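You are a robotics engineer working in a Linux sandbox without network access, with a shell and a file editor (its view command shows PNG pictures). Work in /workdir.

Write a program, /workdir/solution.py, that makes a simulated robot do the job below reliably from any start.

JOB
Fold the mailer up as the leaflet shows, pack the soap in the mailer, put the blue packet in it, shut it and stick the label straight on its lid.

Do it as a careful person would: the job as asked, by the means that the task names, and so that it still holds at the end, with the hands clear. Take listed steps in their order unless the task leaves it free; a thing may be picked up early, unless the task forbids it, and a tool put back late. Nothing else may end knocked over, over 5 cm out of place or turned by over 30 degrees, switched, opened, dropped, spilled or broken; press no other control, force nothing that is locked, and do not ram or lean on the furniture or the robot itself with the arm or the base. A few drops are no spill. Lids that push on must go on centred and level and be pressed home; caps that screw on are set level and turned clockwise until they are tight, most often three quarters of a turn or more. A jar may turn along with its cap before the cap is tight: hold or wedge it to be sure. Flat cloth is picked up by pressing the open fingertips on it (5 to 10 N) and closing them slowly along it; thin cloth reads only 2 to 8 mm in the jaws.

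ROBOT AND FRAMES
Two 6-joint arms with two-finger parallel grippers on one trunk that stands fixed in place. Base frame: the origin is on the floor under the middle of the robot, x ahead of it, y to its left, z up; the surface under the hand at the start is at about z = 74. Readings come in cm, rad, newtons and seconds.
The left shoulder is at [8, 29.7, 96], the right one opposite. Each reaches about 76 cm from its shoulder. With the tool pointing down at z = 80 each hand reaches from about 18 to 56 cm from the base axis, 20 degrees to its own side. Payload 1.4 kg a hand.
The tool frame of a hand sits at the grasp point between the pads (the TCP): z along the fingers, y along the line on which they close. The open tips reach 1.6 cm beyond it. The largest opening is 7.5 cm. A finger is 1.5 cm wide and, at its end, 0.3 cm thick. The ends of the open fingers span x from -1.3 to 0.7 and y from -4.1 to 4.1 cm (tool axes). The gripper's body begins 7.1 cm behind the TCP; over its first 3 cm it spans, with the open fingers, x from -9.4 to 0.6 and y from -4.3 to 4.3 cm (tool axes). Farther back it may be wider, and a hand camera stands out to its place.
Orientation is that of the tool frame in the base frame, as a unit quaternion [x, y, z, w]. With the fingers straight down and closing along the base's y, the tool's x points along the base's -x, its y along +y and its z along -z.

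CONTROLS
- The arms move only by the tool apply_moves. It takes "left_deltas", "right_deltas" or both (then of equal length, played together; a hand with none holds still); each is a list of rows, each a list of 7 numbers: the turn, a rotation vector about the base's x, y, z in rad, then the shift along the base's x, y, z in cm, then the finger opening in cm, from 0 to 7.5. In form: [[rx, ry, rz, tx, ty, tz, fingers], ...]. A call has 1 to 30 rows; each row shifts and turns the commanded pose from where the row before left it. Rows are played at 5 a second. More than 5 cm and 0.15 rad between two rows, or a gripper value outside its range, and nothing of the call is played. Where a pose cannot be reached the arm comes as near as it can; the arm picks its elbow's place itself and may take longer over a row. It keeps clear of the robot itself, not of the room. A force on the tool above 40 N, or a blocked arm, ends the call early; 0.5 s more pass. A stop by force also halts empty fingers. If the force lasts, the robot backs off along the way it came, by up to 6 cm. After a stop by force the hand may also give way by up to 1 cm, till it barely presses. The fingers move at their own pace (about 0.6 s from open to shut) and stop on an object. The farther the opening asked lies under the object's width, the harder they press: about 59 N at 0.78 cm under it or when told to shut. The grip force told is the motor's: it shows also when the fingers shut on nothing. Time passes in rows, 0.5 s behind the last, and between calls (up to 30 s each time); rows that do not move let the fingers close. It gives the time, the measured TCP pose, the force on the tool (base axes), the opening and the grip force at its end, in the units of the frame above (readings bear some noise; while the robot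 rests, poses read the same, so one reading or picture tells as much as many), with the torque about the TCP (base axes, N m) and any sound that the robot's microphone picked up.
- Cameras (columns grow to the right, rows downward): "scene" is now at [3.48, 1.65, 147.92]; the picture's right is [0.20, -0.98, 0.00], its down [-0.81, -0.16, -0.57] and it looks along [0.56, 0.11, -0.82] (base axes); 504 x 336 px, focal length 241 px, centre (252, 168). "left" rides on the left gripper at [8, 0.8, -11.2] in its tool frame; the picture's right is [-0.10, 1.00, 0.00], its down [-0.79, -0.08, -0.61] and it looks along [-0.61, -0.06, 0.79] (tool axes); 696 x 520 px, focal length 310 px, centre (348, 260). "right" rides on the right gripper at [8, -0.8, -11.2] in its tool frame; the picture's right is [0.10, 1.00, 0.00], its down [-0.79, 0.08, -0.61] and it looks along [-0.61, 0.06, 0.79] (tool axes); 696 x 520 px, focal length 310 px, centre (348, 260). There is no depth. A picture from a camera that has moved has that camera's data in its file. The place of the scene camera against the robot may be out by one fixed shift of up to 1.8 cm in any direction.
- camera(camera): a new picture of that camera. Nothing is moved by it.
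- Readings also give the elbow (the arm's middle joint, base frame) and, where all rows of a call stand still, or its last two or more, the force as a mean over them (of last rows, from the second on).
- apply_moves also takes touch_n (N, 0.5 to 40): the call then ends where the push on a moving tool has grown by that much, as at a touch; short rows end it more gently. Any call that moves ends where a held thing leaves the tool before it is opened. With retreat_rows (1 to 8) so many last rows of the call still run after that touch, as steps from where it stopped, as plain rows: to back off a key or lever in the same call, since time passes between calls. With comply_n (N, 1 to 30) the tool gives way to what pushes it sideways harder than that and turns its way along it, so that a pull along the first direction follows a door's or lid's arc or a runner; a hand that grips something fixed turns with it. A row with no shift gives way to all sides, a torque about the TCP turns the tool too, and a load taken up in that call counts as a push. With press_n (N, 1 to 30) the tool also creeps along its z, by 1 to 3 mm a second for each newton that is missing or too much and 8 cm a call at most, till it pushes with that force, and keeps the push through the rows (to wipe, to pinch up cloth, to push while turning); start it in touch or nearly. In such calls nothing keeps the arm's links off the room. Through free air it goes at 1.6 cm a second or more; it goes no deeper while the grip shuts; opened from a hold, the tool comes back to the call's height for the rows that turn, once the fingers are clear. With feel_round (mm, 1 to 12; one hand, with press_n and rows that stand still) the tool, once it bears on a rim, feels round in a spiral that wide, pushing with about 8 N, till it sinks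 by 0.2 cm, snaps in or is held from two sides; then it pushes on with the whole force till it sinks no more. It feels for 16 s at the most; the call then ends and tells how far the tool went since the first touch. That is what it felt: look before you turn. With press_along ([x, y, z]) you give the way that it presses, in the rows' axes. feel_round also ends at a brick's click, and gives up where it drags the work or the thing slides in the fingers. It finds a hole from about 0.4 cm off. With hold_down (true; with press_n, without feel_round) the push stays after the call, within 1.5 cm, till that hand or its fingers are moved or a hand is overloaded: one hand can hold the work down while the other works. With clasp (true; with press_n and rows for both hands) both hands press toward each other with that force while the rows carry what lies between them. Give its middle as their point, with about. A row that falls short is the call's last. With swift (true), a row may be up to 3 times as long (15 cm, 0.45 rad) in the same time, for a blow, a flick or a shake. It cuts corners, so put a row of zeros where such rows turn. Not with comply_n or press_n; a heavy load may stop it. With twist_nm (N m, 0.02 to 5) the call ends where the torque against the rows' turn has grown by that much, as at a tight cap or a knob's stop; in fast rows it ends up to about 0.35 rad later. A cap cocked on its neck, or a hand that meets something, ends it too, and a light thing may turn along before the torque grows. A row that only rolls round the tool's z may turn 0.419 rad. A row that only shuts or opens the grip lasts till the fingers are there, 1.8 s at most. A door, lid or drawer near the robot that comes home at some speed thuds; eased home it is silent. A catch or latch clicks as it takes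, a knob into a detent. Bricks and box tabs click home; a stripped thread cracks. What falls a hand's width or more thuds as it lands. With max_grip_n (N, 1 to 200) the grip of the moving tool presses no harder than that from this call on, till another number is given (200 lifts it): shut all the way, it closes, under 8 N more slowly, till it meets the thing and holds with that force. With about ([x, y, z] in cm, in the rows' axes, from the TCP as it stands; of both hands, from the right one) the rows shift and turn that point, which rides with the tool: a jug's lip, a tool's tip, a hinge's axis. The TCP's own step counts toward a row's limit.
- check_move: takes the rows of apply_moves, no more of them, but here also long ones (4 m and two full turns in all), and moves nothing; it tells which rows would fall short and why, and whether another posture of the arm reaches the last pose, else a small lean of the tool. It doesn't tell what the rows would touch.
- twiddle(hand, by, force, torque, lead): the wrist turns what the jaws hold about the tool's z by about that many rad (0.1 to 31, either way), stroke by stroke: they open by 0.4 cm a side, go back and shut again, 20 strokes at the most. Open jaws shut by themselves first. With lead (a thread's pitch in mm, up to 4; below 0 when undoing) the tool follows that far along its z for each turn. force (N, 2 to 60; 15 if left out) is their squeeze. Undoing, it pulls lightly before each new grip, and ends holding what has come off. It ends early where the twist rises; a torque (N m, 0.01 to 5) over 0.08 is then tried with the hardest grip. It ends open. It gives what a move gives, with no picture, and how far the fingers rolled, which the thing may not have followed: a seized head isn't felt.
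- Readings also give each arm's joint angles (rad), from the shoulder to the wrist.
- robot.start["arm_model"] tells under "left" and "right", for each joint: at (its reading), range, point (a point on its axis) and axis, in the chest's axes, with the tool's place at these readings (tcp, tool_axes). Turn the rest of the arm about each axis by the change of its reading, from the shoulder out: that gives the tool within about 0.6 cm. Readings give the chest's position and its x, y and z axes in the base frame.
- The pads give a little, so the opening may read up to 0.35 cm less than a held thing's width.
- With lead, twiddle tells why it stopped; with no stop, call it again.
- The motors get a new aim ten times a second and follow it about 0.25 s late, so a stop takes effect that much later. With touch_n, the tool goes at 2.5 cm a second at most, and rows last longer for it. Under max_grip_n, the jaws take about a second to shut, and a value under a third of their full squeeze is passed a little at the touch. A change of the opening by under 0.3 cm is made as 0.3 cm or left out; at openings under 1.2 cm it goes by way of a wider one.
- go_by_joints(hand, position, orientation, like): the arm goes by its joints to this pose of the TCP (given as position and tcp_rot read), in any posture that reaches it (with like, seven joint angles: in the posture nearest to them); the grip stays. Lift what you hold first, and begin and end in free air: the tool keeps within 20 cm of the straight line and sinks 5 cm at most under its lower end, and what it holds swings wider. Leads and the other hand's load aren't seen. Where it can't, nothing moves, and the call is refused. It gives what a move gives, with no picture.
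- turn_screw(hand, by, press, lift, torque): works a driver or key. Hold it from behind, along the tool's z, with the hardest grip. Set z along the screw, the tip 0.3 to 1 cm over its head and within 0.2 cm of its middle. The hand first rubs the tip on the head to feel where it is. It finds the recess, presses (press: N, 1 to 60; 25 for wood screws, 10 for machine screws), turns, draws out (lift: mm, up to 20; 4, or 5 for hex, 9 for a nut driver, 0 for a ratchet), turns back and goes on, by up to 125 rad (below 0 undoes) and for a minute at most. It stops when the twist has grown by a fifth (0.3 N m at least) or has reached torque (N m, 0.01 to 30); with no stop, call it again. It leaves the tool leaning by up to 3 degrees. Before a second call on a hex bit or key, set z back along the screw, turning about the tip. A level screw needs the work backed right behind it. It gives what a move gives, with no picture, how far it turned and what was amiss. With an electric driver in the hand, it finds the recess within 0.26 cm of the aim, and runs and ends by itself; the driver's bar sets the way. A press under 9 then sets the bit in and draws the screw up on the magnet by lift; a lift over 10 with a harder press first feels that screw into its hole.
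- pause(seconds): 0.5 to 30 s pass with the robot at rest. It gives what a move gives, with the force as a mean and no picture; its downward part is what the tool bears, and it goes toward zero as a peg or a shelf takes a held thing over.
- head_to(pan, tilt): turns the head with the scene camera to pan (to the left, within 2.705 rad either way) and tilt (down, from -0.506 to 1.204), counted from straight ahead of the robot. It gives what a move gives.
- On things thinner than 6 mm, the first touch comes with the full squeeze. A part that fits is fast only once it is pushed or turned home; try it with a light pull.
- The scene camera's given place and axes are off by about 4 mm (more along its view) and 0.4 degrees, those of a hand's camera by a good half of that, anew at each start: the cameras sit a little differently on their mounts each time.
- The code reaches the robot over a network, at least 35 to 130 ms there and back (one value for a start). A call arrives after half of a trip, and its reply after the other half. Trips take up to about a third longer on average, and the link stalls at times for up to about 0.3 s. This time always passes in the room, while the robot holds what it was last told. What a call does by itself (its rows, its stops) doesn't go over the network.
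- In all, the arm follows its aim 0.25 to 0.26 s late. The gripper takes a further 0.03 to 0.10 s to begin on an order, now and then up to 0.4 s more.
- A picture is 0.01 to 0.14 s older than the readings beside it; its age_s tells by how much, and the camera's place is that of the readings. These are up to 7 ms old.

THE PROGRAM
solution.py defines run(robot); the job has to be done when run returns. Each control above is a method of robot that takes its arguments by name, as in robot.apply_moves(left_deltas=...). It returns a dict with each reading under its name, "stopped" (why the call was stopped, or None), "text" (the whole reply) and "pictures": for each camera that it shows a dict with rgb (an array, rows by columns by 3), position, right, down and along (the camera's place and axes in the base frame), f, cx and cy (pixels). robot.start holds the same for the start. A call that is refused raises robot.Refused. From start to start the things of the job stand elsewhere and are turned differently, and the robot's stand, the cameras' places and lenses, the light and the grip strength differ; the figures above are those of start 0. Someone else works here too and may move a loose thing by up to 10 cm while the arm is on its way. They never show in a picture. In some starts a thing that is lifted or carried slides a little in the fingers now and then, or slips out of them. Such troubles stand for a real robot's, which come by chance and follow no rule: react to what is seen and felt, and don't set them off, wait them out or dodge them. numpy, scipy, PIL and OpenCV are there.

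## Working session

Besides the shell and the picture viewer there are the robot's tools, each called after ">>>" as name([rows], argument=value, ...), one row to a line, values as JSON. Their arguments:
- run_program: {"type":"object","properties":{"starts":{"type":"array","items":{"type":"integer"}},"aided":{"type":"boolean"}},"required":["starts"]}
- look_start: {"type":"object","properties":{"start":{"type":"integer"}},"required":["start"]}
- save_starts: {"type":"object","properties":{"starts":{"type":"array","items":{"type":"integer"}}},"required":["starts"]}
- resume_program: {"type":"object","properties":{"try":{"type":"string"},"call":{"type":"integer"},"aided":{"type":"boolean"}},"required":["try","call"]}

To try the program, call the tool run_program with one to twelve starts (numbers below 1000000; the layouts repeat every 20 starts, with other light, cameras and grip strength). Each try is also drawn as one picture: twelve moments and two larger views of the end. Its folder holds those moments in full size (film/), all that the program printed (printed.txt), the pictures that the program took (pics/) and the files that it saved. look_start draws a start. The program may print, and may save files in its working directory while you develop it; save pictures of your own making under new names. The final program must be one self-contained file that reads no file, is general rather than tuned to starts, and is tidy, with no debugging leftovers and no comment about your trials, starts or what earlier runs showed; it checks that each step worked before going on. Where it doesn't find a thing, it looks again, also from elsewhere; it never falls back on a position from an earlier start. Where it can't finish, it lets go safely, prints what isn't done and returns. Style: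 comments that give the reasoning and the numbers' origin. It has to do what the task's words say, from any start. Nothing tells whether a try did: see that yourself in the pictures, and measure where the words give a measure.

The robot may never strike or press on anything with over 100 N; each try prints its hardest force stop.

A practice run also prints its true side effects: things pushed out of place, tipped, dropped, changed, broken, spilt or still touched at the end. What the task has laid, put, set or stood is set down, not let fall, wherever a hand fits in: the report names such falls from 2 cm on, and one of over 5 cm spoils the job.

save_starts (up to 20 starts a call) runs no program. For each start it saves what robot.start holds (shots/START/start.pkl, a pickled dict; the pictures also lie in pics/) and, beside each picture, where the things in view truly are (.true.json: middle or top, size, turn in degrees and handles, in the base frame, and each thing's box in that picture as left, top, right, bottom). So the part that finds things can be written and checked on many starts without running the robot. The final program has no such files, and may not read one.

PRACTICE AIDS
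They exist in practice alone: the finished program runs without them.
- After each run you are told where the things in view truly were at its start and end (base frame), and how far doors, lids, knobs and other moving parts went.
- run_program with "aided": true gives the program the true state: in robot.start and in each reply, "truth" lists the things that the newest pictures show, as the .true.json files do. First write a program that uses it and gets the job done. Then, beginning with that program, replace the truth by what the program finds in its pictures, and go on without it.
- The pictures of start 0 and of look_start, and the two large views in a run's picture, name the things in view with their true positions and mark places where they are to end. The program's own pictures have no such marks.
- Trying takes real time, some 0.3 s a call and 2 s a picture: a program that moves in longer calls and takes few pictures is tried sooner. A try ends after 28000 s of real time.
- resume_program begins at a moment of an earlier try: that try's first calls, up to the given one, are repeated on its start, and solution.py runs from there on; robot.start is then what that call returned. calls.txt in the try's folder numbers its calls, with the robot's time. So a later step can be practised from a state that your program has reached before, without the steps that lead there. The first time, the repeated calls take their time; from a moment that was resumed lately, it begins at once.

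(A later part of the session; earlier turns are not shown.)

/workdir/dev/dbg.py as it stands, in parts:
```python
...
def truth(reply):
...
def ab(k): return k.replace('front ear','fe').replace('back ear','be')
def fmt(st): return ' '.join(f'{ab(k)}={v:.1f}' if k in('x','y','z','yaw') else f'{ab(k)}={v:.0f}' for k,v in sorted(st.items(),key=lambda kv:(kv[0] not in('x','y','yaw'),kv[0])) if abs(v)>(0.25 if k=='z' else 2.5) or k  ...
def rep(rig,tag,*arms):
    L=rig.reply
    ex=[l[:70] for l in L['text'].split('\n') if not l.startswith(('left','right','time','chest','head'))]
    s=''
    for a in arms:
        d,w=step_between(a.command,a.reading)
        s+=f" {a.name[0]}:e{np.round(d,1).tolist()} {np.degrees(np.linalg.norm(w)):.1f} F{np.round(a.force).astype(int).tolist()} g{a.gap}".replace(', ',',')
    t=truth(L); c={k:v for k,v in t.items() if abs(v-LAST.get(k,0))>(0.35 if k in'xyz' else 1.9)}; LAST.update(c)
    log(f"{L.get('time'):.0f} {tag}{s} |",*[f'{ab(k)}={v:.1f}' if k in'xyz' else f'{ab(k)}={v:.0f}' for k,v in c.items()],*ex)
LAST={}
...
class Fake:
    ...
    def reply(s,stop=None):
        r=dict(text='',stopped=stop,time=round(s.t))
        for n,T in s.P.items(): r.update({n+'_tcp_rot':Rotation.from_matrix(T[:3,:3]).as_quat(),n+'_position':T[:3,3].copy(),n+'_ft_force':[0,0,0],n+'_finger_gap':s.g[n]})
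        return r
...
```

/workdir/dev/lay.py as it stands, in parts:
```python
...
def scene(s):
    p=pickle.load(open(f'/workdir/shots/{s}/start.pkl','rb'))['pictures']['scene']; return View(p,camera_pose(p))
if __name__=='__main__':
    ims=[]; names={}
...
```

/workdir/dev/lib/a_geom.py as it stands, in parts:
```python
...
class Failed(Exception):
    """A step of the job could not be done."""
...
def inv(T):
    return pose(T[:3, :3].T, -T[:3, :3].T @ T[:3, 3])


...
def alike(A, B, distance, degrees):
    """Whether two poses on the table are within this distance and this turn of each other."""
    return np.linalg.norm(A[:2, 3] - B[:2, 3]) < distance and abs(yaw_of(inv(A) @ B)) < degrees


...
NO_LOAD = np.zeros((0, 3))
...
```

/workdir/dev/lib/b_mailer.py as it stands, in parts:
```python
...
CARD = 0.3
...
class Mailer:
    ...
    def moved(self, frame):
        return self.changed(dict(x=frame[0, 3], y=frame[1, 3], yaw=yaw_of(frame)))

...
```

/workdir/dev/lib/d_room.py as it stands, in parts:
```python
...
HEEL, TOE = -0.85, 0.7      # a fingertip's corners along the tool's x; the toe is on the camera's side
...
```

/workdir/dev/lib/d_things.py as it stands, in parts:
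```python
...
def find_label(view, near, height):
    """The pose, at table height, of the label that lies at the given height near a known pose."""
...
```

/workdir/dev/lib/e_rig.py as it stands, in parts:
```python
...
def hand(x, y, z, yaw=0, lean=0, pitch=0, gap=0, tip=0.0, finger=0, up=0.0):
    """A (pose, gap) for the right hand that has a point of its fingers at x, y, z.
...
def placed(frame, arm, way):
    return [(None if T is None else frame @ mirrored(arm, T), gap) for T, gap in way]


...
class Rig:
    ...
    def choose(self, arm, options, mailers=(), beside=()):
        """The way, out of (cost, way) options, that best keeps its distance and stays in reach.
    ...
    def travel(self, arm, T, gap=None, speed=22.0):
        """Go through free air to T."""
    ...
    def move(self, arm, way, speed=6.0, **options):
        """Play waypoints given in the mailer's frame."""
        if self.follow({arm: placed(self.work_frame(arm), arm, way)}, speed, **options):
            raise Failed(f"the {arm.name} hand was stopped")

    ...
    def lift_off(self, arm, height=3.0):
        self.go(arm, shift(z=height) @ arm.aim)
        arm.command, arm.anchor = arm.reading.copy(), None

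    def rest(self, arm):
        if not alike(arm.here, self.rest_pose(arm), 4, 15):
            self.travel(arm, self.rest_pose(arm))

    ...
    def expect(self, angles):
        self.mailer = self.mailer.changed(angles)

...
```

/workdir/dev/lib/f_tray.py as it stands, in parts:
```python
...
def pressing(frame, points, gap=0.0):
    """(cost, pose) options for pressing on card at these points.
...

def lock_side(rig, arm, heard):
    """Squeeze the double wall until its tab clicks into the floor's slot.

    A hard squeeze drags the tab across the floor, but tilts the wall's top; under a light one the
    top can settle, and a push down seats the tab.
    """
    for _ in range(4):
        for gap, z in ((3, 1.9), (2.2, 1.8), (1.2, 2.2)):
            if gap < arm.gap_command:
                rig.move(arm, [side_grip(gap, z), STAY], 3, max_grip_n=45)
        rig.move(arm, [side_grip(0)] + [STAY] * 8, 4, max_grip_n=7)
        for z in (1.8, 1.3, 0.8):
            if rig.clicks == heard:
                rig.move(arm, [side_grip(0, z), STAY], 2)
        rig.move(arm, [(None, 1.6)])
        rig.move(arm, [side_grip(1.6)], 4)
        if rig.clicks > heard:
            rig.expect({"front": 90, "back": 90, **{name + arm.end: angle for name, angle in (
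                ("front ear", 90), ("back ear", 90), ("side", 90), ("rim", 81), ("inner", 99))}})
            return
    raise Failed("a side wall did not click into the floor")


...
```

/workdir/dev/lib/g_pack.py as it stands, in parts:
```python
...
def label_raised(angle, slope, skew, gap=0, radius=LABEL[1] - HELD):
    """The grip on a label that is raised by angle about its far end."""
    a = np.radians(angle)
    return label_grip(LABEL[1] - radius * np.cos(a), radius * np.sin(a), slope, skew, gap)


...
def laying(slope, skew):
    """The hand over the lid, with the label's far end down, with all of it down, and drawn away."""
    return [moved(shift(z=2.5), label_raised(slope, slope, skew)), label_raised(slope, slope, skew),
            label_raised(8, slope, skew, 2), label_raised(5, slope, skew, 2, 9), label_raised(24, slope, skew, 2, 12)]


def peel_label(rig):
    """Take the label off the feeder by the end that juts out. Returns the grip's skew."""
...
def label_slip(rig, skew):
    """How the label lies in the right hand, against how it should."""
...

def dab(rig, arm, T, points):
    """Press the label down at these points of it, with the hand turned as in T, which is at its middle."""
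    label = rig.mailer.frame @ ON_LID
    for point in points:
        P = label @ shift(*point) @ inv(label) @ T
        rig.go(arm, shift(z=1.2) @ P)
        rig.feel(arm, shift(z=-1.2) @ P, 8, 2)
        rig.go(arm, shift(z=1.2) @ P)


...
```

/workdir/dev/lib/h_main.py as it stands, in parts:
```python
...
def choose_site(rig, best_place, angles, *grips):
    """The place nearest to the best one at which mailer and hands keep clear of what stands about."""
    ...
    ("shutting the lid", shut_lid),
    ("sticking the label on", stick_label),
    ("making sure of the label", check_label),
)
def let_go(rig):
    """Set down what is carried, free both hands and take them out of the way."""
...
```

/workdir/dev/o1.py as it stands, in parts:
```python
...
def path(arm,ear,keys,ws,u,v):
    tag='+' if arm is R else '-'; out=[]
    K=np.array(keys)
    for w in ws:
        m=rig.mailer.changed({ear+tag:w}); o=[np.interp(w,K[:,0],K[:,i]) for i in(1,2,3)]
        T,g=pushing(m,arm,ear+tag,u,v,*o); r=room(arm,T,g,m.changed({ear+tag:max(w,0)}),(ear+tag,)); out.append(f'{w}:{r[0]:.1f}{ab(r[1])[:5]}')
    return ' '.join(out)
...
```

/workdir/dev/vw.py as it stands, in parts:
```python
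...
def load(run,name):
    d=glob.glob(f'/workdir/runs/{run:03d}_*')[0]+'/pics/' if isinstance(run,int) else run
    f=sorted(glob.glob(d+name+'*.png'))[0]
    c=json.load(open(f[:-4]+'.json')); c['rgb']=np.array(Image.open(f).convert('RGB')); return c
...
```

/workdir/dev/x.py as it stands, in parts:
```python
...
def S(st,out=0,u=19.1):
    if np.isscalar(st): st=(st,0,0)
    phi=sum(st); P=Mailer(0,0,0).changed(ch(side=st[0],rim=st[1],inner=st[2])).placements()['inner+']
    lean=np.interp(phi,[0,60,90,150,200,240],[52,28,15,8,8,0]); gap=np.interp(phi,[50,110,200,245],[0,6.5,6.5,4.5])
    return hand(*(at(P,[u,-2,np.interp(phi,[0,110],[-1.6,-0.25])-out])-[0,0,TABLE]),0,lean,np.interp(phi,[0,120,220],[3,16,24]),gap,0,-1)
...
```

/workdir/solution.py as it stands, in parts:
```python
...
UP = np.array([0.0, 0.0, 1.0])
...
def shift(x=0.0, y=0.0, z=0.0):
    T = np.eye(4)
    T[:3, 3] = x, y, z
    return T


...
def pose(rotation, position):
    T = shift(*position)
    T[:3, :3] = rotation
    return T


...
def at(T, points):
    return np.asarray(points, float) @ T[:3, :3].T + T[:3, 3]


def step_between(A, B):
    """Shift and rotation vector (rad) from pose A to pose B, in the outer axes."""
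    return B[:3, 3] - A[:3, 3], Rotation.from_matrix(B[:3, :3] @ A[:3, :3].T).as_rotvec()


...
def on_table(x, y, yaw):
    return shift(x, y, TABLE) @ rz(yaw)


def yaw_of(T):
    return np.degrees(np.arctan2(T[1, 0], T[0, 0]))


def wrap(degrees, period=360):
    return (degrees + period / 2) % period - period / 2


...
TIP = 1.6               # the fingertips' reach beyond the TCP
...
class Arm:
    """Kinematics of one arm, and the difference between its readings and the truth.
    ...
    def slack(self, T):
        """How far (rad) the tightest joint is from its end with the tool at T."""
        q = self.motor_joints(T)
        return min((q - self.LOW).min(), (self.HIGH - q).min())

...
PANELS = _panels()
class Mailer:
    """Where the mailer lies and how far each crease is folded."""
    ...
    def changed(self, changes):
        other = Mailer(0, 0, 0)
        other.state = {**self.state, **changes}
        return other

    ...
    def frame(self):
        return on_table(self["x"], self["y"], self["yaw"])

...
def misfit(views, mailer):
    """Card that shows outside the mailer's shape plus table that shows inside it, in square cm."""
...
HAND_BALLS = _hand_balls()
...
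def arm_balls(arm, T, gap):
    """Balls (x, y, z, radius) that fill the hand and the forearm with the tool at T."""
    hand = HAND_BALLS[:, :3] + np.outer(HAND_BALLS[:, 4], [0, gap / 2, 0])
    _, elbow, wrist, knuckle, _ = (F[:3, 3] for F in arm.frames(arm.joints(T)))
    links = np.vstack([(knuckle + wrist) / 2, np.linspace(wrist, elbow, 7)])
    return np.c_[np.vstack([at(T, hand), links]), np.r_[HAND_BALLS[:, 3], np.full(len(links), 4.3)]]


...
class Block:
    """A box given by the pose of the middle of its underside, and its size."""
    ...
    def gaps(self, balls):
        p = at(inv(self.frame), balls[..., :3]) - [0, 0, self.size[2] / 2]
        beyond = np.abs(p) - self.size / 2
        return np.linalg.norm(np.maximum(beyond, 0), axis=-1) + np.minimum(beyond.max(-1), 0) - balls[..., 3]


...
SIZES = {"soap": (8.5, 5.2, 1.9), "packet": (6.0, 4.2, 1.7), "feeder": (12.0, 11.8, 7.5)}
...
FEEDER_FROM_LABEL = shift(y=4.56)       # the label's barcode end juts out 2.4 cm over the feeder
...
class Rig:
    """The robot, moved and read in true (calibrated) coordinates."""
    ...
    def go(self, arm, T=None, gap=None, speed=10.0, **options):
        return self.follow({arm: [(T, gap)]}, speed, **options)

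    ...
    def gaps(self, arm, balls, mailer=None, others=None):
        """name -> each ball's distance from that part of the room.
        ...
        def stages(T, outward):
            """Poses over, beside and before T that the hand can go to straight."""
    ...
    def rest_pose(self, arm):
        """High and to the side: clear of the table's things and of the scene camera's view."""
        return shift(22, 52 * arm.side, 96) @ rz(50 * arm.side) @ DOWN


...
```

```bash
cd /workdir && ls runs/054_start3 runs/054_start3/pics | head -60; head -5 runs/054_start3/calls.txt; tail -3 runs/054_start3/calls.txt; df -h . | tail -1; du -sh runs; python3 -c "
import sys; sys.path.insert(0,'dev')
import json,glob
names={}
for s in range(20):
    for f in glob.glob(f'/workdir/shots/{s}/pics/*.true.json'):
        for t in json.load(open(f))['things']:
            if not t['name'].startswith('mailer') and t['name'] not in('soap','blue packet','label','label feeder'): print(s,t['name'],t['centre'],t['size'])
"; python3 --version
```

```text
runs/054_start3:
calls.txt
film
film.png
keep_shut.pkl
log.txt
pics
printed.txt
solution.py
view_348_a.pkl
view_350_a.pkl
view_352_a.pkl
view_354_a.pkl
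view_358_a.pkl
view_361_a.pkl
view_371_a.pkl
view_374_a.pkl
view_378_a.pkl
view_380_a.pkl
view_382_a.pkl
view_384_a.pkl
view_386_a.pkl
view_387_a.pkl
view_390_a.pkl
view_391_a.pkl
view_393_a.pkl
view_395_a.pkl
view_397_a.pkl
view_398_a.pkl
view_404_a.pkl
view_406_a.pkl
view_408_a.pkl
view_414_a.pkl

runs/054_start3/pics:
407_right.json
407_right.png
409_right.json
409_right.png
411_right.json
411_right.png
413_right.json
413_right.png
417_right.json
417_right.png
420_right.json
420_right.png
430_right.json
430_right.png
434_right.json
434_right.png
438_right.json
438_right.png
440_right.json
440_right.png
442_right.json
442_right.png
444_right.json
444_right.png
446_right.json
1 3.9 s apply_moves
2 5.0 s head_to
3 5.2 s camera
4 12.2 s apply_moves
5 14.8 s apply_moves
412 809.9 s apply_moves
413 811.8 s apply_moves
414 811.9 s camera
/dev/vda        252G  2.1G   80G   3% /
661M	runs
1 bottle cap [33.7, -65.5, 75.1] [2.9, 2.9, 2.2]
1 bottle cap [33.7, -65.5, 75.1] [2.9, 2.9, 2.2]
1 bottle cap [33.7, -65.5, 75.1] [2.9, 2.9, 2.2]
7 bottle cap [43.7, -70.5, 75.1] [2.9, 2.9, 2.2]
7 bottle cap [43.7, -70.5, 75.1] [2.9, 2.9, 2.2]
7 bottle cap [43.7, -70.5, 75.1] [2.9, 2.9, 2.2]
10 folded red t-shirt [41.9, 50.5, 77.1] [18.9, 22.9, 2.1]
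10 folded red t-shirt [42.2, 50.9, 75.0] [18.9, 22.9, 2.1]
10 folded red t-shirt [41.9, 50.5, 77.1] [18.9, 22.9, 2.1]
10 folded red t-shirt [42.2, 50.9, 75.0] [18.9, 22.9, 2.1]
10 folded red t-shirt [41.9, 50.5, 77.1] [18.9, 22.9, 2.1]
10 folded red t-shirt [42.2, 50.9, 75.0] [18.9, 22.9, 2.1]
18 bottle cap [33.7, -70.5, 75.1] [2.9, 2.9, 2.2]
18 bottle cap [33.7, -70.5, 75.1] [2.9, 2.9, 2.2]
18 bottle cap [33.7, -70.5, 75.1] [2.9, 2.9, 2.2]
Python 3.13.15
```

```bash
cd /workdir && cp dev/dbg.py dev/dbg_054.py && mkdir -p dev/old && mv dev/o[1-7].py dev/e*.py dev/x.py dev/base?.py dev/cal?.py dev/old/ 2>/dev/null; python3 - <<'EOF'
old=open('/workdir/dev/dbg_054.py').read()
head=old[old.index("TN={"):old.index("def rep(")]
new='''

# ======== DEBUG ========
import pickle, os, time, sys, traceback
np.set_printoptions(precision=2,suppress=True,linewidth=220)
DRY=False; RESUME=None; UNTIL=99; LAST={}; SEEN=set(); PATCH=None
def log(*a):
    a=[round(float(x),2) if isinstance(x,(float,np.floating)) else x for x in a]
    if DRY: return print(*a) if '!!' in str(a[0]) or DRY>1 else None
    with open('log.txt','a') as f: print(*a,file=f)
'''+head+'''def where(skip=('follow','go','move','travel','approach','push','feel','settle','see','look','overview','<lambda>','rep','where','carry','pinch','press','lift_off','rest','choose','wait')):
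    f=sys._getframe(1); via=''
    while f.f_code.co_name in skip: via=f.f_code.co_name; f=f.f_back
    return f'{f.f_code.co_name}:{f.f_lineno-f.f_code.co_firstlineno} {via}'
def others(reply):
    return {t['name'].replace('blue ','').replace('label f','f'):(*t['centre'],t['yaw'],t['tilt']) for t in reply.get('truth') or [] if t['name'] in('soap','blue packet','label','label feeder')}
def changes(L):
    t=truth(L); c={k:v for k,v in t.items() if abs(v-LAST.get(k,0))>(0.35 if k in'xyz' else 1.9)}; LAST.update(c)
    o={k:v for k,v in others(L).items() if np.abs((np.array(v)-LAST.get(k,0))*[1,1,1,.15,.1]).max()>0.35}; LAST.update(o)
    return [f'{ab(k)}={v:.1f}' if k in'xyz' else f'{ab(k)}={v:.0f}' for k,v in c.items()]+[k+'='+','.join(f'{x:g}' for x in v) for k,v in o.items()]
def rep(rig,*arms):
    L=rig.reply; s=''
    for a in arms:
        d,w=step_between(a.command,a.reading); s+=' '+a.name[0].upper()
        if np.abs(d).max()>0.35: s+=' e'+','.join(f'{x:.1f}' for x in d)
        if np.abs(a.force).max()>3.5: s+=' F'+','.join(f'{x:.0f}' for x in a.force)
        if abs(a.gap-a.gap_command)>0.12: s+=f' g{a.gap}'
    log(f"{L.get('time'):.0f} {where()}{s} |",*changes(L))
class Spy:
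    def __init__(s,robot,n=0): s._r=robot; s.start=robot.start; s.Refused=robot.Refused; s.n=n; s.cam={}
    def __getattr__(s,k):
        f=getattr(s._r,k)
        def g(**kw):
            s.n+=1; r=f(**kw)
            if k=='camera': s.cam=r
            for l in r['text'].split('\\n'):
                if l and not l.startswith(('left_','right_','left ','right ','time','chest','head')) and k!='camera' and 'changed by as much' not in l:
                    key=re.sub(r'[\\d.]+','',l)[:60]; log('   TEXT',l[:70] if key in SEEN else l[:260]); SEEN.add(key)
            return r
        return g
def keep(rig,k):
    d={a:b for a,b in rig.__dict__.items() if a not in('robot','left','right','arms','mailer','blocks','reply')}
    pickle.dump(dict(n=rig.robot.n,d=d,ms=rig.mailer and rig.mailer.state,blocks={k:(b.frame,b.size) for k,b in rig.blocks.items()},reply={k:v for k,v in rig.reply.items() if k!='pictures'},arms={a.name:dict(a.__dict__) for a in rig.arms}),open(f'keep_{k}.pkl','wb'))
def restore(robot,path):
    d=pickle.load(open(path,'rb'))
    rig=Rig.__new__(Rig); rig.__dict__.update(d['d']); rig.robot=Spy(robot,d['n']); rig.reply=d['reply']; rig.mailer=Mailer(0,0,0).changed(d['ms']) if d['ms'] else None; rig.blocks={k:Block(*v) for k,v in d['blocks'].items()}
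    rig.left,rig.right=rig.arms=Arm.__new__(Arm),Arm.__new__(Arm)
    for a,n in zip(rig.arms,('left','right')): a.__dict__.update(d['arms'][n])
    return rig
def near(rig,arm,T,gap,n=3,skip=()):
    g=rig.gaps(arm,arm_balls(arm,T,gap)); B=np.vstack([HAND_BALLS,np.full((8,5),-30)])
    return f'slack {arm.slack(T):.2f} '+' '.join(f"{ab(k)}:{g[k].min():.1f}@{B[g[k].argmin(),0]:.0f},{TIP-B[g[k].argmin(),2]:.0f}" for k in sorted(g,key=lambda k:g[k].min()) [:n+len(skip)] if k not in skip)
_R={k:getattr(Rig,k) for k in('follow','see','look','overview','wait')}
def follow(s,ways,speed=10.0,**o):
    for arm,way in ways.items():
        worst=(9,'')
        for T,g in way:
            if T is None: continue
            g=arm.gap_command if g is None else g
            G=s.gaps(arm,arm_balls(arm,T,g)); G['table']=G['table'][len(HAND_BALLS)-24:]; G['trunk']=G['trunk']+.5; G['arm']=G['arm']+1
            for k in G:
                if k not in PANELS and not(k=='arm' and len(ways)>1): worst=min(worst,(G[k].min(),k))
            worst=min(worst,(10*arm.slack(T),'slack'))
        if worst[0]<0: log(f'   !! {arm.name} {worst[1]} {worst[0]:.1f}',where())
    r=_R['follow'](s,ways,speed,**o); rep(s,*ways); return r
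def wait(s,seconds=.5): _R['wait'](s,seconds); rep(s)
def store(rig,v,tag):
    pickle.dump(dict(png=cv2.imencode('.png',v.rgb.astype(np.uint8))[1],camera=v.camera,f=v.f,cx=v.centre[0]+.5,cy=v.centre[1]+.5,truth=rig.robot.cam.get('truth'),ms=rig.mailer and rig.mailer.state,table=rig.table,where=where(('store','look','overview','see','<lambda>'))),open(f'view_{rig.robot.n:03d}_{tag}.pkl','wb'))
    VIEWS.append((v,rig.robot.cam,f'{rig.robot.n}{tag[0]}')); return v
VIEWS=[]
def look(s,arm): return store(s,_R['look'](s,arm),arm.name)
def overview(s,pan=PANS[0]): return store(s,_R['overview'](s,pan),'scene')
def see(s,loose=(),guesses=({},)):
    VIEWS.clear(); t0=time.process_time()
    try: return _R['see'](s,loose,guesses)
    finally:
        t=truth(VIEWS[0][1]); t['rock']=t.get('tilt',0); m=s.mailer
        keys=['x','y','yaw',*dict.fromkeys([*loose,*(k for g in guesses for k in g)])]
        log(f'   SEE {where()[:-4]}',','.join(v[2] for v in VIEWS),*[f'{ab(k)}={m[k]:.{int(k in "xy")}f}'+(f'({wrap(m[k]-t[k]):+.{int(k in ("x","y","yaw"))}f})' if k in t and 'x' in t else '') for k in keys],f'mis={misfit(VIEWS[0][0],m):.3f} {time.process_time()-t0:.0f}s |',*changes(VIEWS[0][1]))
for _f in(follow,see,look,overview,wait): setattr(Rig,_f.__name__,_f)
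def _found(f):
    def g(view,*a,**k):
        r=f(view,*a,**k); log('   FIND',f.__name__[5:],a[0] if a and isinstance(a[0],str) else '',VIEWS[-1][2] if VIEWS else '',getattr(view,'score',0),None if r is None else np.round([r[0,3],r[1,3],yaw_of(r)],1),'|',*(changes(VIEWS[-1][1]) if VIEWS else ())); return r
    return g
def attempt(rig,name,step):
    k=[n for n,_ in STEPS].index(name)
    for t in range(1 if DRY else TRIES):
        if not DRY: keep(rig,f'{k}'+'bcdefg'[:t][-1:])
        log(f'STEP {k} {name} call {rig.robot.n} t={rig.reply["time"]:.0f} real={time.time()-T0:.0f}')
        try:
            step(rig); log('DONE',fmt({a:b for a,b in LAST.items() if np.isscalar(b)})); return True
        except (Failed,rig.robot.Refused) as why:
            log('!! TROUBLE',k,why,[f'{f.name}' for f in traceback.extract_tb(sys.exc_info()[2])[1:]],fmt({a:b for a,b in LAST.items() if np.isscalar(b)}))
            let_go(rig)
    return False
TRIES=3; T0=time.time()
def run(robot):
    global find_goods,find_label,find_feeder,T0
    T0=time.time(); find_goods,find_label,find_feeder=map(_found,(find_goods,find_label,find_feeder))
    try:
        rig=restore(robot,RESUME) if RESUME else Rig(Spy(robot)); k0=int(re.search(r'keep_(\\d+)',RESUME)[1]) if RESUME else 0
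        if PATCH: PATCH(rig)
        for k,(name,step) in enumerate(STEPS):
            if k0<=k<=UNTIL:
                if not attempt(rig,name,step): return log('GAVE UP')
                if k==0: log('SITES',*[f'{n}={T[0,3]:.0f},{T[1,3]:.0f},{yaw_of(T):.0f}' for n,T in rig.sites.items()]); log('BLOCKS',*[f'{n}={b.frame[0,3]:.0f},{b.frame[1,3]:.0f},{yaw_of(b.frame):.0f}/'+'x'.join(f'{x:.0f}' for x in b.size) for n,b in rig.blocks.items()])
                if k==UNTIL: keep(rig,k+1); log('UNTIL call',rig.robot.n)
        log('END',rig.reply['time'],'real',round(time.time()-T0))
    except Exception: log('!! CRASH',''.join(traceback.format_exc().splitlines(True)[-8:]))
'''
open('/workdir/dev/dbg.py','w').write(new)
EOF
cat > dev/mk.sh <<'EOF'
#!/bin/bash
# mk.sh ["python lines appended"]
cd /workdir; cat dev/lib/*.py dev/dbg.py > solution.py; for l in "$@"; do echo "$l" >> solution.py; done; python3 -c "import solution"
EOF
cat > dev/dry.py <<'EOF'
"""dry.py layouts... : whole job with a fake robot; uses runs/*/keep_1.pkl of that layout if there is one"""
import sys,glob,json,pickle,time
sys.path.insert(0,'/workdir')
import solution as S
from solution import *
def things(s):
    o={}
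    for f in glob.glob(f'/workdir/shots/{s}/pics/*.true.json'):
        for t in json.load(open(f))['things']: o[t['name']]=t
    return o
class Ref(Exception): pass
class Fake:
    Refused=Ref
    def __init__(s,start): s.start=start; s.t=0
    def bind(s,rig): s.rig=rig; s.P={a.name:a.command.copy() for a in rig.arms}; s.g={a.name:a.gap_command for a in rig.arms}
    def reply(s,stop=None):
        stack=[f.name for f in S.traceback.extract_stack()]
        r=dict(text='heard: click' if 'lock_side' in stack else '',stopped=stop,time=round(s.t))
        for n,T in s.P.items(): r.update({n+'_tcp_rot':Rotation.from_matrix(T[:3,:3]).as_quat(),n+'_position':T[:3,3].copy(),n+'_ft_force':[0,0,0],n+'_finger_gap':max(s.g[n],s.width if n=='left' else .3)})
        return r
    width=.3
    def pause(s,seconds): s.t+=seconds; return s.reply()
    def apply_moves(s,**k):
        for a in s.rig.arms:
            for r in k.get(a.name+'_deltas',[]):
                assert np.linalg.norm(r[:3])<.15 and np.linalg.norm(r[3:6])<5 and 0<=r[6]<=7.5
                T=s.P[a.name]; s.P[a.name]=pose(cv2.Rodrigues(np.array(r[:3],float))[0]@T[:3,:3],T[:3,3]+r[3:6]); s.g[a.name]=r[6]
        s.t+=.6+.2*max(len(k.get(n+'_deltas',[])) for n in('left','right')); return s.reply()
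def setup(s):
    robot=Fake(pickle.load(open(f'/workdir/shots/{s}/start.pkl','rb'))); th=things(s)
    W={n:on_table(*th[k]['centre'][:2],th[k]['yaw']) for n,k in(('soap','soap'),('packet','blue packet'),('label','label'))}; W['feeder']=W['label']@FEEDER_FROM_LABEL
    ks=[f for f in sorted(glob.glob('/workdir/runs/*/keep_1.pkl')) if int(f.split('start')[1].split('/')[0])%20==s]
    if ks: rig=restore(robot,ks[-1])
    else:
        rig=Rig(Spy(robot)); rig.mailer=Mailer(*th['mailer']['centre'][:2],th['mailer']['yaw']); rig.table=np.float32([[20,-50],[80,-50],[80,80],[20,80]])
        rig.blocks={n:Block(W[n],SIZES[n]) for n in SIZES}; rig.blocks['leaflet']=Block(on_table(max(72,rig.mailer['x']+30),0,0),(8,36,27))
        for a in rig.arms: a.command=a.reading=rig.rest_pose(a); a.gap=a.gap_command=0
    robot.bind(rig)
    def see(r,loose=(),guesses=({},)): r.expect(guesses[0]); return r.mailer
    class V: camera=np.eye(4)
    def feel(r,arm,T,force,speed):
        fn=sys._getframe(1).f_code.co_name
        r.go(arm,shift(z=dict(lift_lid=.7,fold_front=2.2,pick_up=0,set_down=.5).get(fn,1.2))@T); return fn!='pick_up'
    def look_for(r,n): r.blocks[n]=Block(W[n],SIZES[n])
    def find_goods(v,n,*a,**k): robot.width=GOODS[n][2]; return W[n]
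    def set_down(r,n,goal,f=set_down):
        c=at(goal,r.left.load); W[n]=on_table(*c.mean(0)[:2],np.degrees(np.arctan2(*(c[0]-c[1])[1::-1]))); f(r,n,goal); robot.width=.3
        if sys._getframe(1).f_code.co_name!='pack': print('   aside',n,W[n][:2,3].round())
    Rig.see=see; Rig.look=Rig.overview=lambda *a:V(); Rig.feel=feel
    S.look_for=look_for; S.find_goods=find_goods; S.find_label=lambda v,near,h:near; S.set_down=set_down
    S.is_packed=lambda r,v,n: alike(W[n],r.mailer.frame,7,999)
    return rig
if __name__=='__main__':
  S.DRY=2 if '-v' in sys.argv else 1
  for s in [int(a) for a in sys.argv[1:] if a!='-v']:
    t0=time.time(); rig=setup(s)
    rig.sites={name:choose_site(rig,*stage) for name,stage in stages().items()}
    print('LAYOUT',s,f'{time.time()-t0:.0f}s',*[f'{n}={T[0,3]:.0f},{T[1,3]:.0f},{yaw_of(T):.0f}' for n,T in rig.sites.items()])
    for name,step in STEPS[1:]:
        if not attempt(rig,name,step): break
    print('   end',rig.reply['time'],f'cpu {time.time()-t0:.0f}s')
EOF
cat > dev/dry <<'EOF'
#!/bin/bash
cd /workdir; dev/mk.sh; OMP_NUM_THREADS=1 OPENBLAS_NUM_THREADS=1 python3 dev/dry.py "$@" 2>&1 | grep -v '^ *[~^]*$' | uniq | cut -c1-220
EOF
dev/dry 3 | tail -40
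```

```text
Traceback (most recent call last):
  File "/workdir/dev/dry.py", line 56, in <module>
    t0=time.time(); rig=setup(s)
  File "/workdir/dev/dry.py", line 46, in setup
    def set_down(r,n,goal,f=set_down):
UnboundLocalError: cannot access local variable 'set_down' where it is not associated with a value
```

```bash
cd /workdir && sed -i 's/f=set_down)/f=SD)/; s/^class Ref(/SD=set_down\nclass Ref(/' dev/dry.py && dev/dry 3 | tail -40
```

```text
LAYOUT 3 0s lift=34,5,-60 walls=34,5,-99 ears-=39,4,-90 ears+=39,6,-86 side-=39,4,-90 pack=39,4,-90 wing=39,4,-90 shut=41,4,-90
   aside soap [47. 40.]
   !! left slack -2.1 stick_label:28 lift_off
   !! left slack -1.3 check_label:1 rest
   end 624 cpu 16s
```

```bash
cd /workdir && cat > dev/ed.py <<'EOF'
L='/workdir/dev/lib/'
import glob
def _f(f): return glob.glob(L+f+'*.py')[0] if '/' not in f else f
def sub(f,a,b,n=1):
    f=_f(f); s=open(f).read(); assert a in s,(f,a); open(f,'w').write(s.replace(a,b) if n==0 else s.replace(a,b,n))
def between(f,a,b,new):
    """replace from marker a up to (not including) marker b (None: end)"""
    f=_f(f); s=open(f).read(); i=s.index(a); j=len(s) if b is None else s.index(b,i+1); open(f,'w').write(s[:i]+new+s[j:])
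EOF
python3 - <<'EOF'
import sys; sys.path.insert(0,'/workdir/dev')
from ed import *
between('g_','def dab(',None,'''def lay_label(rig):
    """Lay the label down from its far end. It clings to the right hand unless the left one pins it."""
    left, right = rig.arms
    skew = peel_label(rig)
    way = laying(LAY_SLOPE, skew)
    for _ in range(2):
        rig.travel(right, *placed(rig.mailer.frame @ ON_LID, right, way)[0], speed=12)
        label = rig.see().frame @ ON_LID
    *pins, (waiting, _) = rig.choose(left, [
        (0.03 * np.hypot(lean, pitch - 12), [moved(P, hand(0, y, 0, yaw, lean, pitch, 0, TOE))
                                             for P, y in ((label, 2.8), (label, 1), (shift(0, 5, 5) @ label, 2.8))])
        for yaw, lean, pitch in product(range(-180, 180, 20), range(-30, 31, 15), (12, 25, 38, 50))],
        beside=placed(label, right, way[1:]))
    rig.travel(left, waiting, 0)
    right.anchor = label @ inv(label_slip(rig, skew))
    rig.move(right, way[:2] + [label_raised(angle, LAY_SLOPE, skew) for angle in (29, 22, 15, 8)], 2.5)
    for T, _ in pins:
        rig.follow({left: [(shift(z=0.8) @ left.here, 0), (shift(z=0.8) @ T, 0)]})
        rig.feel(left, shift(z=-1.2) @ T, 8, 2)
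    rig.go(left, shift(z=-0.3) @ left.here)
    rig.move(right, [(None, 1), (None, 2), STAY])
    rig.move(right, way[3:], 3)
    right.load, right.anchor = NO_LOAD, None
    rig.follow({left: [(shift(z=0.8) @ left.here, 0), (waiting, 0)]})
    rig.rest(right)


def label_on_lid(rig):
    """The label's pose on the shut lid."""
    wanted = rig.see(["lid"], [SHUT, dict(lid=55)]).frame @ ON_LID
    if rig.mailer["lid"] < 82:
        raise Failed("the lid has come open")
    seen = find_label(rig.overview(), wanted, LID_TOP)
    if seen is None or not alike(seen, wanted, 1.5, 6):
        raise Failed("the label does not lie straight on the lid")
    return seen @ shift(z=LID_TOP)


def press_label(rig):
    """Dab the label down along its middle and at its corners; rubbing would drag the mailer."""
    left = rig.left
    rig.rest(left)
    label = label_on_lid(rig) @ shift(z=-CARD)
    points = [(1.4, 3.1), (-1.4, 3.1), (0, 1.9), (0, 0.6), (0, -0.6), (0, -1.9), (1.4, -3.1), (-1.4, -3.1)]
    way = rig.choose(left, [(cost, [(label @ shift(*point) @ inv(label) @ T, 0) for point in [(0, 0, 4)] + points])
                            for cost, T in pressing(label, [(0, 0)])])
    rig.travel(left, *way[0])
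    for T, _ in way[1:]:
        rig.follow({left: [(shift(z=1) @ left.here, 0), (shift(z=0.8) @ T, 0)]})
        rig.feel(left, shift(z=-1.2) @ T, 8, 2)
    rig.lift_off(left, 4)
    rig.rest(left)
    label_on_lid(rig)


''')
sub('h_','''    ("sticking the label on", stick_label),
    ("making sure of the label", check_label),''','''    ("laying the label on the lid", lay_label),
    ("pressing the label down", press_label),''')
EOF
dev/mk.sh; export OMP_NUM_THREADS=1 OPENBLAS_NUM_THREADS=1; (python3 dev/dry.py 0 1 2 3 4 5 6 7 8 9 > /tmp/d1 2>&1 &  python3 dev/dry.py 10 11 12 13 14 15 16 17 18 19 > /tmp/d2 2>&1; wait); cat /tmp/d1 /tmp/d2 | uniq | cut -c1-200
```

```text
LAYOUT 0 0s lift=34,5,-60 walls=34,5,-99 ears-=39,4,-90 ears+=39,8,-90 side-=39,4,-90 pack=39,4,-90 wing=39,4,-90 shut=41,4,-90
   end 628 cpu 13s
LAYOUT 1 0s lift=34,7,-60 walls=34,7,-99 ears-=39,6,-90 ears+=39,8,-90 side-=39,4,-90 pack=39,4,-90 wing=39,6,-90 shut=41,6,-90
   aside packet [47. 42.]
   end 667 cpu 19s
LAYOUT 2 0s lift=34,5,-60 walls=34,5,-99 ears-=39,4,-90 ears+=39,8,-90 side-=39,4,-90 pack=39,4,-90 wing=39,4,-90 shut=41,4,-90
   aside packet [39. 38.]
   end 631 cpu 13s
LAYOUT 3 0s lift=34,5,-60 walls=34,5,-99 ears-=39,4,-90 ears+=39,6,-86 side-=39,4,-90 pack=39,4,-90 wing=39,4,-90 shut=41,4,-90
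   aside soap [47. 40.]
   end 637 cpu 16s
LAYOUT 4 1s lift=32,7,-60 walls=34,7,-99 ears-=39,10,-90 ears+=39,16,-90 side-=39,4,-90 pack=39,4,-90 wing=39,4,-90 shut=41,6,-90
   end 615 cpu 14s
LAYOUT 5 0s lift=34,5,-60 walls=34,5,-99 ears-=39,4,-90 ears+=39,4,-90 side-=39,4,-90 pack=39,4,-90 wing=39,4,-90 shut=41,4,-90
   aside packet [32. 36.]
   end 685 cpu 26s
LAYOUT 6 0s lift=34,5,-60 walls=34,5,-99 ears-=39,4,-90 ears+=39,4,-90 side-=39,4,-90 pack=39,4,-90 wing=39,4,-90 shut=41,4,-90
   aside soap [35. 37.]
   end 670 cpu 21s
LAYOUT 7 1s lift=34,5,-60 walls=34,5,-99 ears-=39,4,-90 ears+=39,12,-90 side-=39,4,-90 pack=39,4,-90 wing=39,4,-90 shut=41,4,-90
!! TROUBLE 9 the packet cannot be got at ['<lambda>', 'pack', 'pick_up'] 
   end 411 cpu 10s
LAYOUT 8 0s lift=34,5,-60 walls=34,5,-99 ears-=39,4,-90 ears+=39,4,-90 side-=39,4,-90 pack=39,4,-90 wing=39,4,-90 shut=41,4,-90
   aside packet [50. 40.]
   end 665 cpu 14s
LAYOUT 9 0s lift=34,5,-60 walls=34,5,-99 ears-=39,4,-90 ears+=39,4,-90 side-=39,4,-90 pack=39,4,-90 wing=39,4,-90 shut=41,4,-90
   aside soap [36. 38.]
   aside packet [49. 41.]
   end 681 cpu 19s
LAYOUT 10 0s lift=34,5,-60 walls=34,5,-99 ears-=39,4,-90 ears+=39,4,-90 side-=39,4,-90 pack=39,4,-90 wing=39,4,-90 shut=41,4,-90
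   aside soap [35. 37.]
   aside packet [48. 40.]
   end 674 cpu 21s
LAYOUT 11 0s lift=34,5,-60 walls=34,5,-99 ears-=39,4,-90 ears+=39,4,-90 side-=39,4,-90 pack=39,4,-90 wing=39,4,-90 shut=41,4,-90
   aside soap [35. 37.]
   aside packet [48. 40.]
!! TROUBLE 13 no room for the right hand ['lay_label', 'peel_label', 'choose'] 
   end 580 cpu 20s
LAYOUT 12 0s lift=34,5,-60 walls=34,5,-99 ears-=39,4,-90 ears+=39,4,-90 side-=39,4,-90 pack=39,4,-90 wing=39,4,-90 shut=41,4,-90
   aside packet [44. 41.]
   end 684 cpu 41s
LAYOUT 13 0s lift=34,5,-60 walls=34,5,-99 ears-=39,4,-90 ears+=39,4,-90 side-=39,4,-90 pack=39,4,-90 wing=39,4,-90 shut=41,4,-90
   !! right feeder -0.2 peel_label:29 move
   end 613 cpu 13s
LAYOUT 14 0s lift=34,5,-60 walls=34,5,-99 ears-=39,4,-90 ears+=39,4,-90 side-=39,4,-90 pack=39,4,-90 wing=39,4,-90 shut=41,4,-90
   aside soap [35. 37.]
   aside packet [47. 40.]
   end 645 cpu 12s
LAYOUT 15 0s lift=34,5,-60 walls=34,5,-99 ears-=39,6,-90 ears+=39,8,-90 side-=39,4,-90 pack=39,4,-90 wing=39,4,-90 shut=41,4,-90
   aside soap [36. 38.]
   aside packet [49. 41.]
   end 649 cpu 16s
LAYOUT 16 0s lift=34,5,-60 walls=34,5,-99 ears-=39,4,-90 ears+=39,4,-90 side-=39,4,-90 pack=39,4,-90 wing=39,4,-90 shut=41,4,-90
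   aside soap [32. 36.]
   !! right feeder -0.2 peel_label:29 move
   end 671 cpu 19s
LAYOUT 17 1s lift=32,13,-60 walls=32,11,-103 ears-=38,16,-90 ears+=39,18,-90 side-=39,6,-90 pack=40,6,-86 wing=38,10,-90 shut=40,10,-94
   aside packet [29. 46.]
   end 631 cpu 13s
LAYOUT 18 0s lift=34,5,-60 walls=34,5,-99 ears-=39,4,-90 ears+=39,6,-90 side-=39,4,-90 pack=39,4,-90 wing=39,4,-90 shut=41,4,-90
   aside packet [41. 37.]
   end 637 cpu 16s
LAYOUT 19 0s lift=34,5,-60 walls=34,5,-99 ears-=39,4,-90 ears+=39,4,-90 side-=39,4,-90 pack=39,4,-90 wing=39,4,-90 shut=41,4,-90
   aside soap [36. 38.]
   aside packet [49. 41.]
   !! right feeder -0.5 peel_label:29 move
   end 667 cpu 17s
```

>>> run_program(starts=[23,22,34], aided=true)

```text
start 23: the program ran to its end; ended at 344 s after 195 calls; force stops 0; side effects: none; picture: runs/055_start23/film.png
truly, at the start (base frame, cm): mailer middle [37.1, 0.1, 74.1], turned -84.0 degrees; soap middle [57.1, 25.3, 74.9], turned -99.0 degrees; mailer inside top [37.5, 0.1, 74.3], turned -84.0 degrees; blue packet middle [35.8, 36.7, 74.8], turned -66.0 degrees; label middle [54.3, -26.1, 81.5], turned -86.0 degrees; mailer right front ear middle [30.6, -11.9, 74.1], turned to -0.0 degrees (shut 90.0, open 0.0); mailer right outer wall middle [38.3, -11.8, 74.1], turned to -0.0 degrees (shut 90.0, open 0.0); mailer front wall middle [29.3, -0.7, 74.1], turned to 0.0 degrees (shut 90.0, open 0.0); mailer right wall top middle [38.7, -14.8, 74.1], turned to -0.0 degrees (shut 90.0, open 0.0); mailer right inner wall middle [39.0, -17.7, 74.1], turned to 0.0 degrees (shut 90.0, open 0.0); mailer left front ear middle [28.3, 10.4, 74.1], turned to -0.0 degrees (shut 90.0, open 0.0); mailer left wall top middle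 [35.5, 15.0, 74.1], turned to -0.0 degrees (shut 90.0, open 0.0); mailer left inner wall middle [35.2, 17.9, 74.1], turned to -0.0 degrees (shut 90.0, open 0.0); mailer left outer wall middle [35.8, 12.0, 74.1], turned to -0.0 degrees (shut 90.0, open 0.0); mailer right back ear middle [45.9, -10.2, 74.1], turned to 0.0 degrees (shut 90.0, open 0.0); mailer back wall middle [44.8, 0.9, 74.1], turned to -0.0 degrees (shut 90.0, open 0.0)
truly, at the end (base frame, cm): mailer middle [33.0, 5.1, 74.2], turned -101.0 degrees; soap middle [46.8, 38.0, 74.9], turned -179.0 degrees; mailer inside top [33.4, 5.0, 74.3], turned -101.0 degrees; blue packet middle [35.8, 36.7, 74.8], turned -66.0 degrees; label middle [54.3, -26.1, 81.5], turned -86.0 degrees; folded red t-shirt middle [41.9, 55.5, 77.1], turned -89.0 degrees; folded red t-shirt middle [42.2, 55.9, 75.0], turned -91.0 degrees; mailer left inner wall middle [36.3, 22.7, 74.2], turned to -0.1 degrees (shut 90.0, open 0.0); mailer left front ear middle [29.6, 17.1, 76.6], turned to -1.2 degrees (shut 90.0, open 0.0); mailer left wall top middle [35.8, 19.8, 74.2], turned to -0.0 degrees (shut 90.0, open 0.0); mailer left outer wall middle [35.2, 16.9, 74.2], turned to 0.0 degrees (shut 90.0, open 0.0); mailer left lid wing middle [40.9, 13.9, 84.5], turned to 0.0 degrees (shut 90.0, open 0.0)
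truly, parts that move: mailer right front ear turns from 90 (shut) to 0 (open) degrees: -0 at the start, -12.1 to -0 on the way, -1.2 at the end; mailer right outer wall turns from 90 (shut) to 0 (open) degrees: -0 at the start, -0.1 to 1 on the way, 0 at the end; mailer front wall turns from 90 (shut) to 0 (open) degrees: 0 at the start, 0 to 142.2 on the way, 80.4 at the end; mailer right wall top turns from 90 (shut) to 0 (open) degrees: -0 at the start, -0.3 to -0 on the way, -0.3 at the end; mailer right inner wall turns from 90 (shut) to 0 (open) degrees: 0 at the start, -0.1 to 0.3 on the way, 0.3 at the end; mailer left front ear turns from 90 (shut) to 0 (open) degrees: -0 at the start, -12.1 to -0 on the way, -1.2 at the end; mailer left wall top turns from 90 (shut) to 0 (open) degrees: -0 at the start, -0 to -0 on the way, -0 at the end; mailer left inner wall turns from 90 (shut) to 0 (open) degrees: -0 at the start, -0.1 to -0 on the way, -0.1 at the end

start 22: the program ran to its end; ended at 361 s after 222 calls; force stops 0; side effects: none; picture: runs/055_start22/film.png
truly, at the start (base frame, cm): mailer middle [33.8, 5.0, 74.1], turned -72.0 degrees; soap middle [30.9, 49.6, 74.9], turned 72.0 degrees; mailer inside top [34.2, 5.1, 74.3], turned -72.0 degrees; blue packet middle [49.9, 28.8, 74.8], turned -59.0 degrees; label middle [52.3, -25.3, 81.5], turned -88.0 degrees; mailer right front ear middle [30.0, -8.0, 74.1], turned to -0.0 degrees (shut 90.0, open 0.0); mailer front wall middle [26.4, 2.6, 74.1], turned to 0.0 degrees (shut 90.0, open 0.0); mailer left inner wall middle [28.3, 22.0, 74.1], turned to -0.0 degrees (shut 90.0, open 0.0); mailer left wall top middle [29.2, 19.3, 74.1], turned to -0.0 degrees (shut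 90.0, open 0.0); mailer right outer wall middle [37.6, -6.4, 74.1], turned to -0.0 degrees (shut 90.0, open 0.0); mailer left outer wall middle [30.1, 16.4, 74.1], turned to -0.0 degrees (shut 90.0, open 0.0); mailer right wall top middle [38.5, -9.2, 74.1], turned to -0.0 degrees (shut 90.0, open 0.0); mailer left back ear middle [37.6, 18.1, 74.1], turned to 0.0 degrees (shut 90.0, open 0.0); mailer right inner wall middle [39.4, -12.0, 74.1], turned to 0.0 degrees (shut 90.0, open 0.0); mailer left front ear middle [23.1, 13.3, 74.1], turned to -0.0 degrees (shut 90.0, open 0.0); mailer right back ear middle [44.6, -3.3, 74.1], turned to 0.0 degrees (shut 90.0, open 0.0)
truly, at the end (base frame, cm): mailer middle [30.9, 7.4, 74.2], turned -101.0 degrees; soap middle [30.9, 49.6, 74.9], turned 72.0 degrees; mailer inside top [31.3, 7.3, 74.3], turned -101.0 degrees; blue packet middle [39.2, 38.1, 74.8], turned -134.0 degrees; label middle [52.3, -25.3, 81.5], turned -88.0 degrees; bottle cap middle [38.7, -65.5, 75.1], turned 90.0 degrees; folded red t-shirt middle [41.9, 70.5, 77.1], turned -89.0 degrees; folded red t-shirt middle [42.2, 71.0, 75.0], turned -91.0 degrees; refill bottle middle [47.7, -71.5, 80.9], turned 4.0 degrees; mailer left inner wall middle [34.3, 24.9, 74.2], turned to -0.0 degrees (shut 90.0, open 0.0); mailer left front ear middle [27.5, 19.5, 76.6], turned to -1.3 degrees (shut 90.0, open 0.0); mailer left wall top middle [33.7, 22.1, 74.2], turned to -0.0 degrees (shut 90.0, open 0.0); mailer left outer wall middle [33.2, 19.2, 74.2], turned to 0.0 degrees (shut 90.0, open 0.0); mailer left lid wing middle [38.9, 16.1, 84.5], turned to 0.0 degrees (shut 90.0, open 0.0); refill bottle middle [47.7, -80.0, 80.9], turned -90.0 degrees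; mailer left back ear middle [38.5, 17.4, 76.6], turned to -1.1 degrees (shut 90.0, open 0.0)
truly, parts that move: mailer right front ear turns from 90 (shut) to 0 (open) degrees: -0 at the start, -10.9 to -0 on the way, -1.2 at the end; mailer front wall turns from 90 (shut) to 0 (open) degrees: 0 at the start, 0 to 141.6 on the way, 80 at the end; mailer left inner wall turns from 90 (shut) to 0 (open) degrees: -0 at the start, -0 to -0 on the way, -0 at the end; mailer left wall top turns from 90 (shut) to 0 (open) degrees: -0 at the start, -0 to -0 on the way, -0 at the end; mailer right outer wall turns from 90 (shut) to 0 (open) degrees: -0 at the start, -0.1 to 1.1 on the way, 0 at the end; mailer left outer wall turns from 90 (shut) to 0 (open) degrees: -0 at the start, -0 to 0.5 on the way, 0 at the end; mailer right wall top turns from 90 (shut) to 0 (open) degrees: -0 at the start, -0.4 to -0 on the way, -0.4 at the end; mailer left back ear turns from 90 (shut) to 0 (open) degrees: 0 at the start, -1.1 to 0 on the way, -1.1 at the end

start 34: the program ran to its end; ended at 282 s after 144 calls; force stops 0; side effects: none; picture: runs/055_start34/film.png
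truly, at the start (base frame, cm): mailer middle [38.5, 2.7, 74.1], turned -78.0 degrees; soap middle [32.8, 30.0, 74.9], turned 158.0 degrees; mailer inside top [38.9, 2.7, 74.3], turned -78.0 degrees; blue packet middle [51.0, 23.3, 74.8], turned 52.0 degrees; label middle [46.1, -30.4, 81.5], turned -126.0 degrees; mailer left inner wall middle [35.0, 20.2, 74.1], turned to -0.0 degrees (shut 90.0, open 0.0); mailer right front ear middle [33.3, -9.9, 74.1], turned to 0.0 degrees (shut 90.0, open 0.0); mailer left wall top middle [35.5, 17.4, 74.1], turned to -0.0 degrees (shut 90.0, open 0.0); mailer front wall middle [30.9, 1.1, 74.1], turned to 0.0 degrees (shut 90.0, open 0.0); mailer left outer wall middle [36.1, 14.4, 74.1], turned to -0.0 degrees (shut 90.0, open 0.0); mailer left front ear middle [28.8, 12.1, 74.1], turned to -0.0 degrees (shut 90.0, open 0.0); mailer right outer wall middle [40.9, -9.1, 74.2], turned to 0.0 degrees (shut 90.0, open 0.0); mailer left back ear middle [43.8, 15.2, 74.1], turned to 0.0 degrees (shut 90.0, open 0.0); mailer right wall top middle [41.5, -12.0, 74.2], turned to -0.0 degrees (shut 90.0, open 0.0); mailer right inner wall middle [42.1, -14.9, 74.2], turned to -0.0 degrees (shut 90.0, open 0.0); mailer left lid wing middle [51.7, 15.7, 74.2], turned to 0.0 degrees (shut 90.0, open 0.0)
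truly, at the end (base frame, cm): mailer middle [32.7, 5.1, 76.1], turned -98.0 degrees; soap middle [35.6, 36.6, 74.9], turned 90.0 degrees; mailer inside top [33.1, 5.0, 76.1], turned -98.0 degrees; blue packet middle [47.4, 39.8, 74.8], turned 45.0 degrees; label middle [46.1, -30.4, 81.5], turned -126.0 degrees; folded red t-shirt middle [41.9, 60.5, 77.1], turned -89.0 degrees; folded red t-shirt middle [42.2, 60.9, 75.0], turned -91.0 degrees; bottle cap middle [38.7, -75.5, 75.1], turned 90.0 degrees; mailer left inner wall middle [35.0, 22.8, 76.2], turned to -0.0 degrees (shut 90.0, open 0.0); label feeder middle [49.8, -33.1, 77.7], turned -126.0 degrees; mailer left front ear middle [29.9, 16.7, 80.6], turned to -1.3 degrees (shut 90.0, open 0.0); mailer left wall top middle [34.7, 19.9, 76.2], turned to 0.0 degrees (shut 90.0, open 0.0); mailer left outer wall middle [34.3, 17.0, 76.2], turned to 0.6 degrees (shut 90.0, open 0.0); refill bottle middle [47.7, -81.5, 80.9], turned 4.0 degrees; mailer right inner wall middle [30.3, -12.7, 76.2], turned to -0.0 degrees (shut 90.0, open 0.0)
truly, parts that move: mailer left inner wall turns from 90 (shut) to 0 (open) degrees: -0 at the start, -0 to -0 on the way, -0 at the end; mailer right front ear turns from 90 (shut) to 0 (open) degrees: 0 at the start, -10.8 to 0 on the way, -1.3 at the end; mailer left wall top turns from 90 (shut) to 0 (open) degrees: -0 at the start, -0 to -0 on the way, 0 at the end; mailer front wall turns from 90 (shut) to 0 (open) degrees: 0 at the start, 0 to 141.6 on the way, 80.2 at the end; mailer left outer wall turns from 90 (shut) to 0 (open) degrees: -0 at the start, -0 to 0.6 on the way, 0.6 at the end; mailer left front ear turns from 90 (shut) to 0 (open) degrees: -0 at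 the start, -10.8 to -0 on the way, -1.3 at the end; mailer right outer wall turns from 90 (shut) to 0 (open) degrees: 0 at the start, 0 to 1 on the way, 0.4 at the end; mailer left back ear turns from 90 (shut) to 0 (open) degrees: 0 at the start, 0 to 0 on the way, 0 at the end
```

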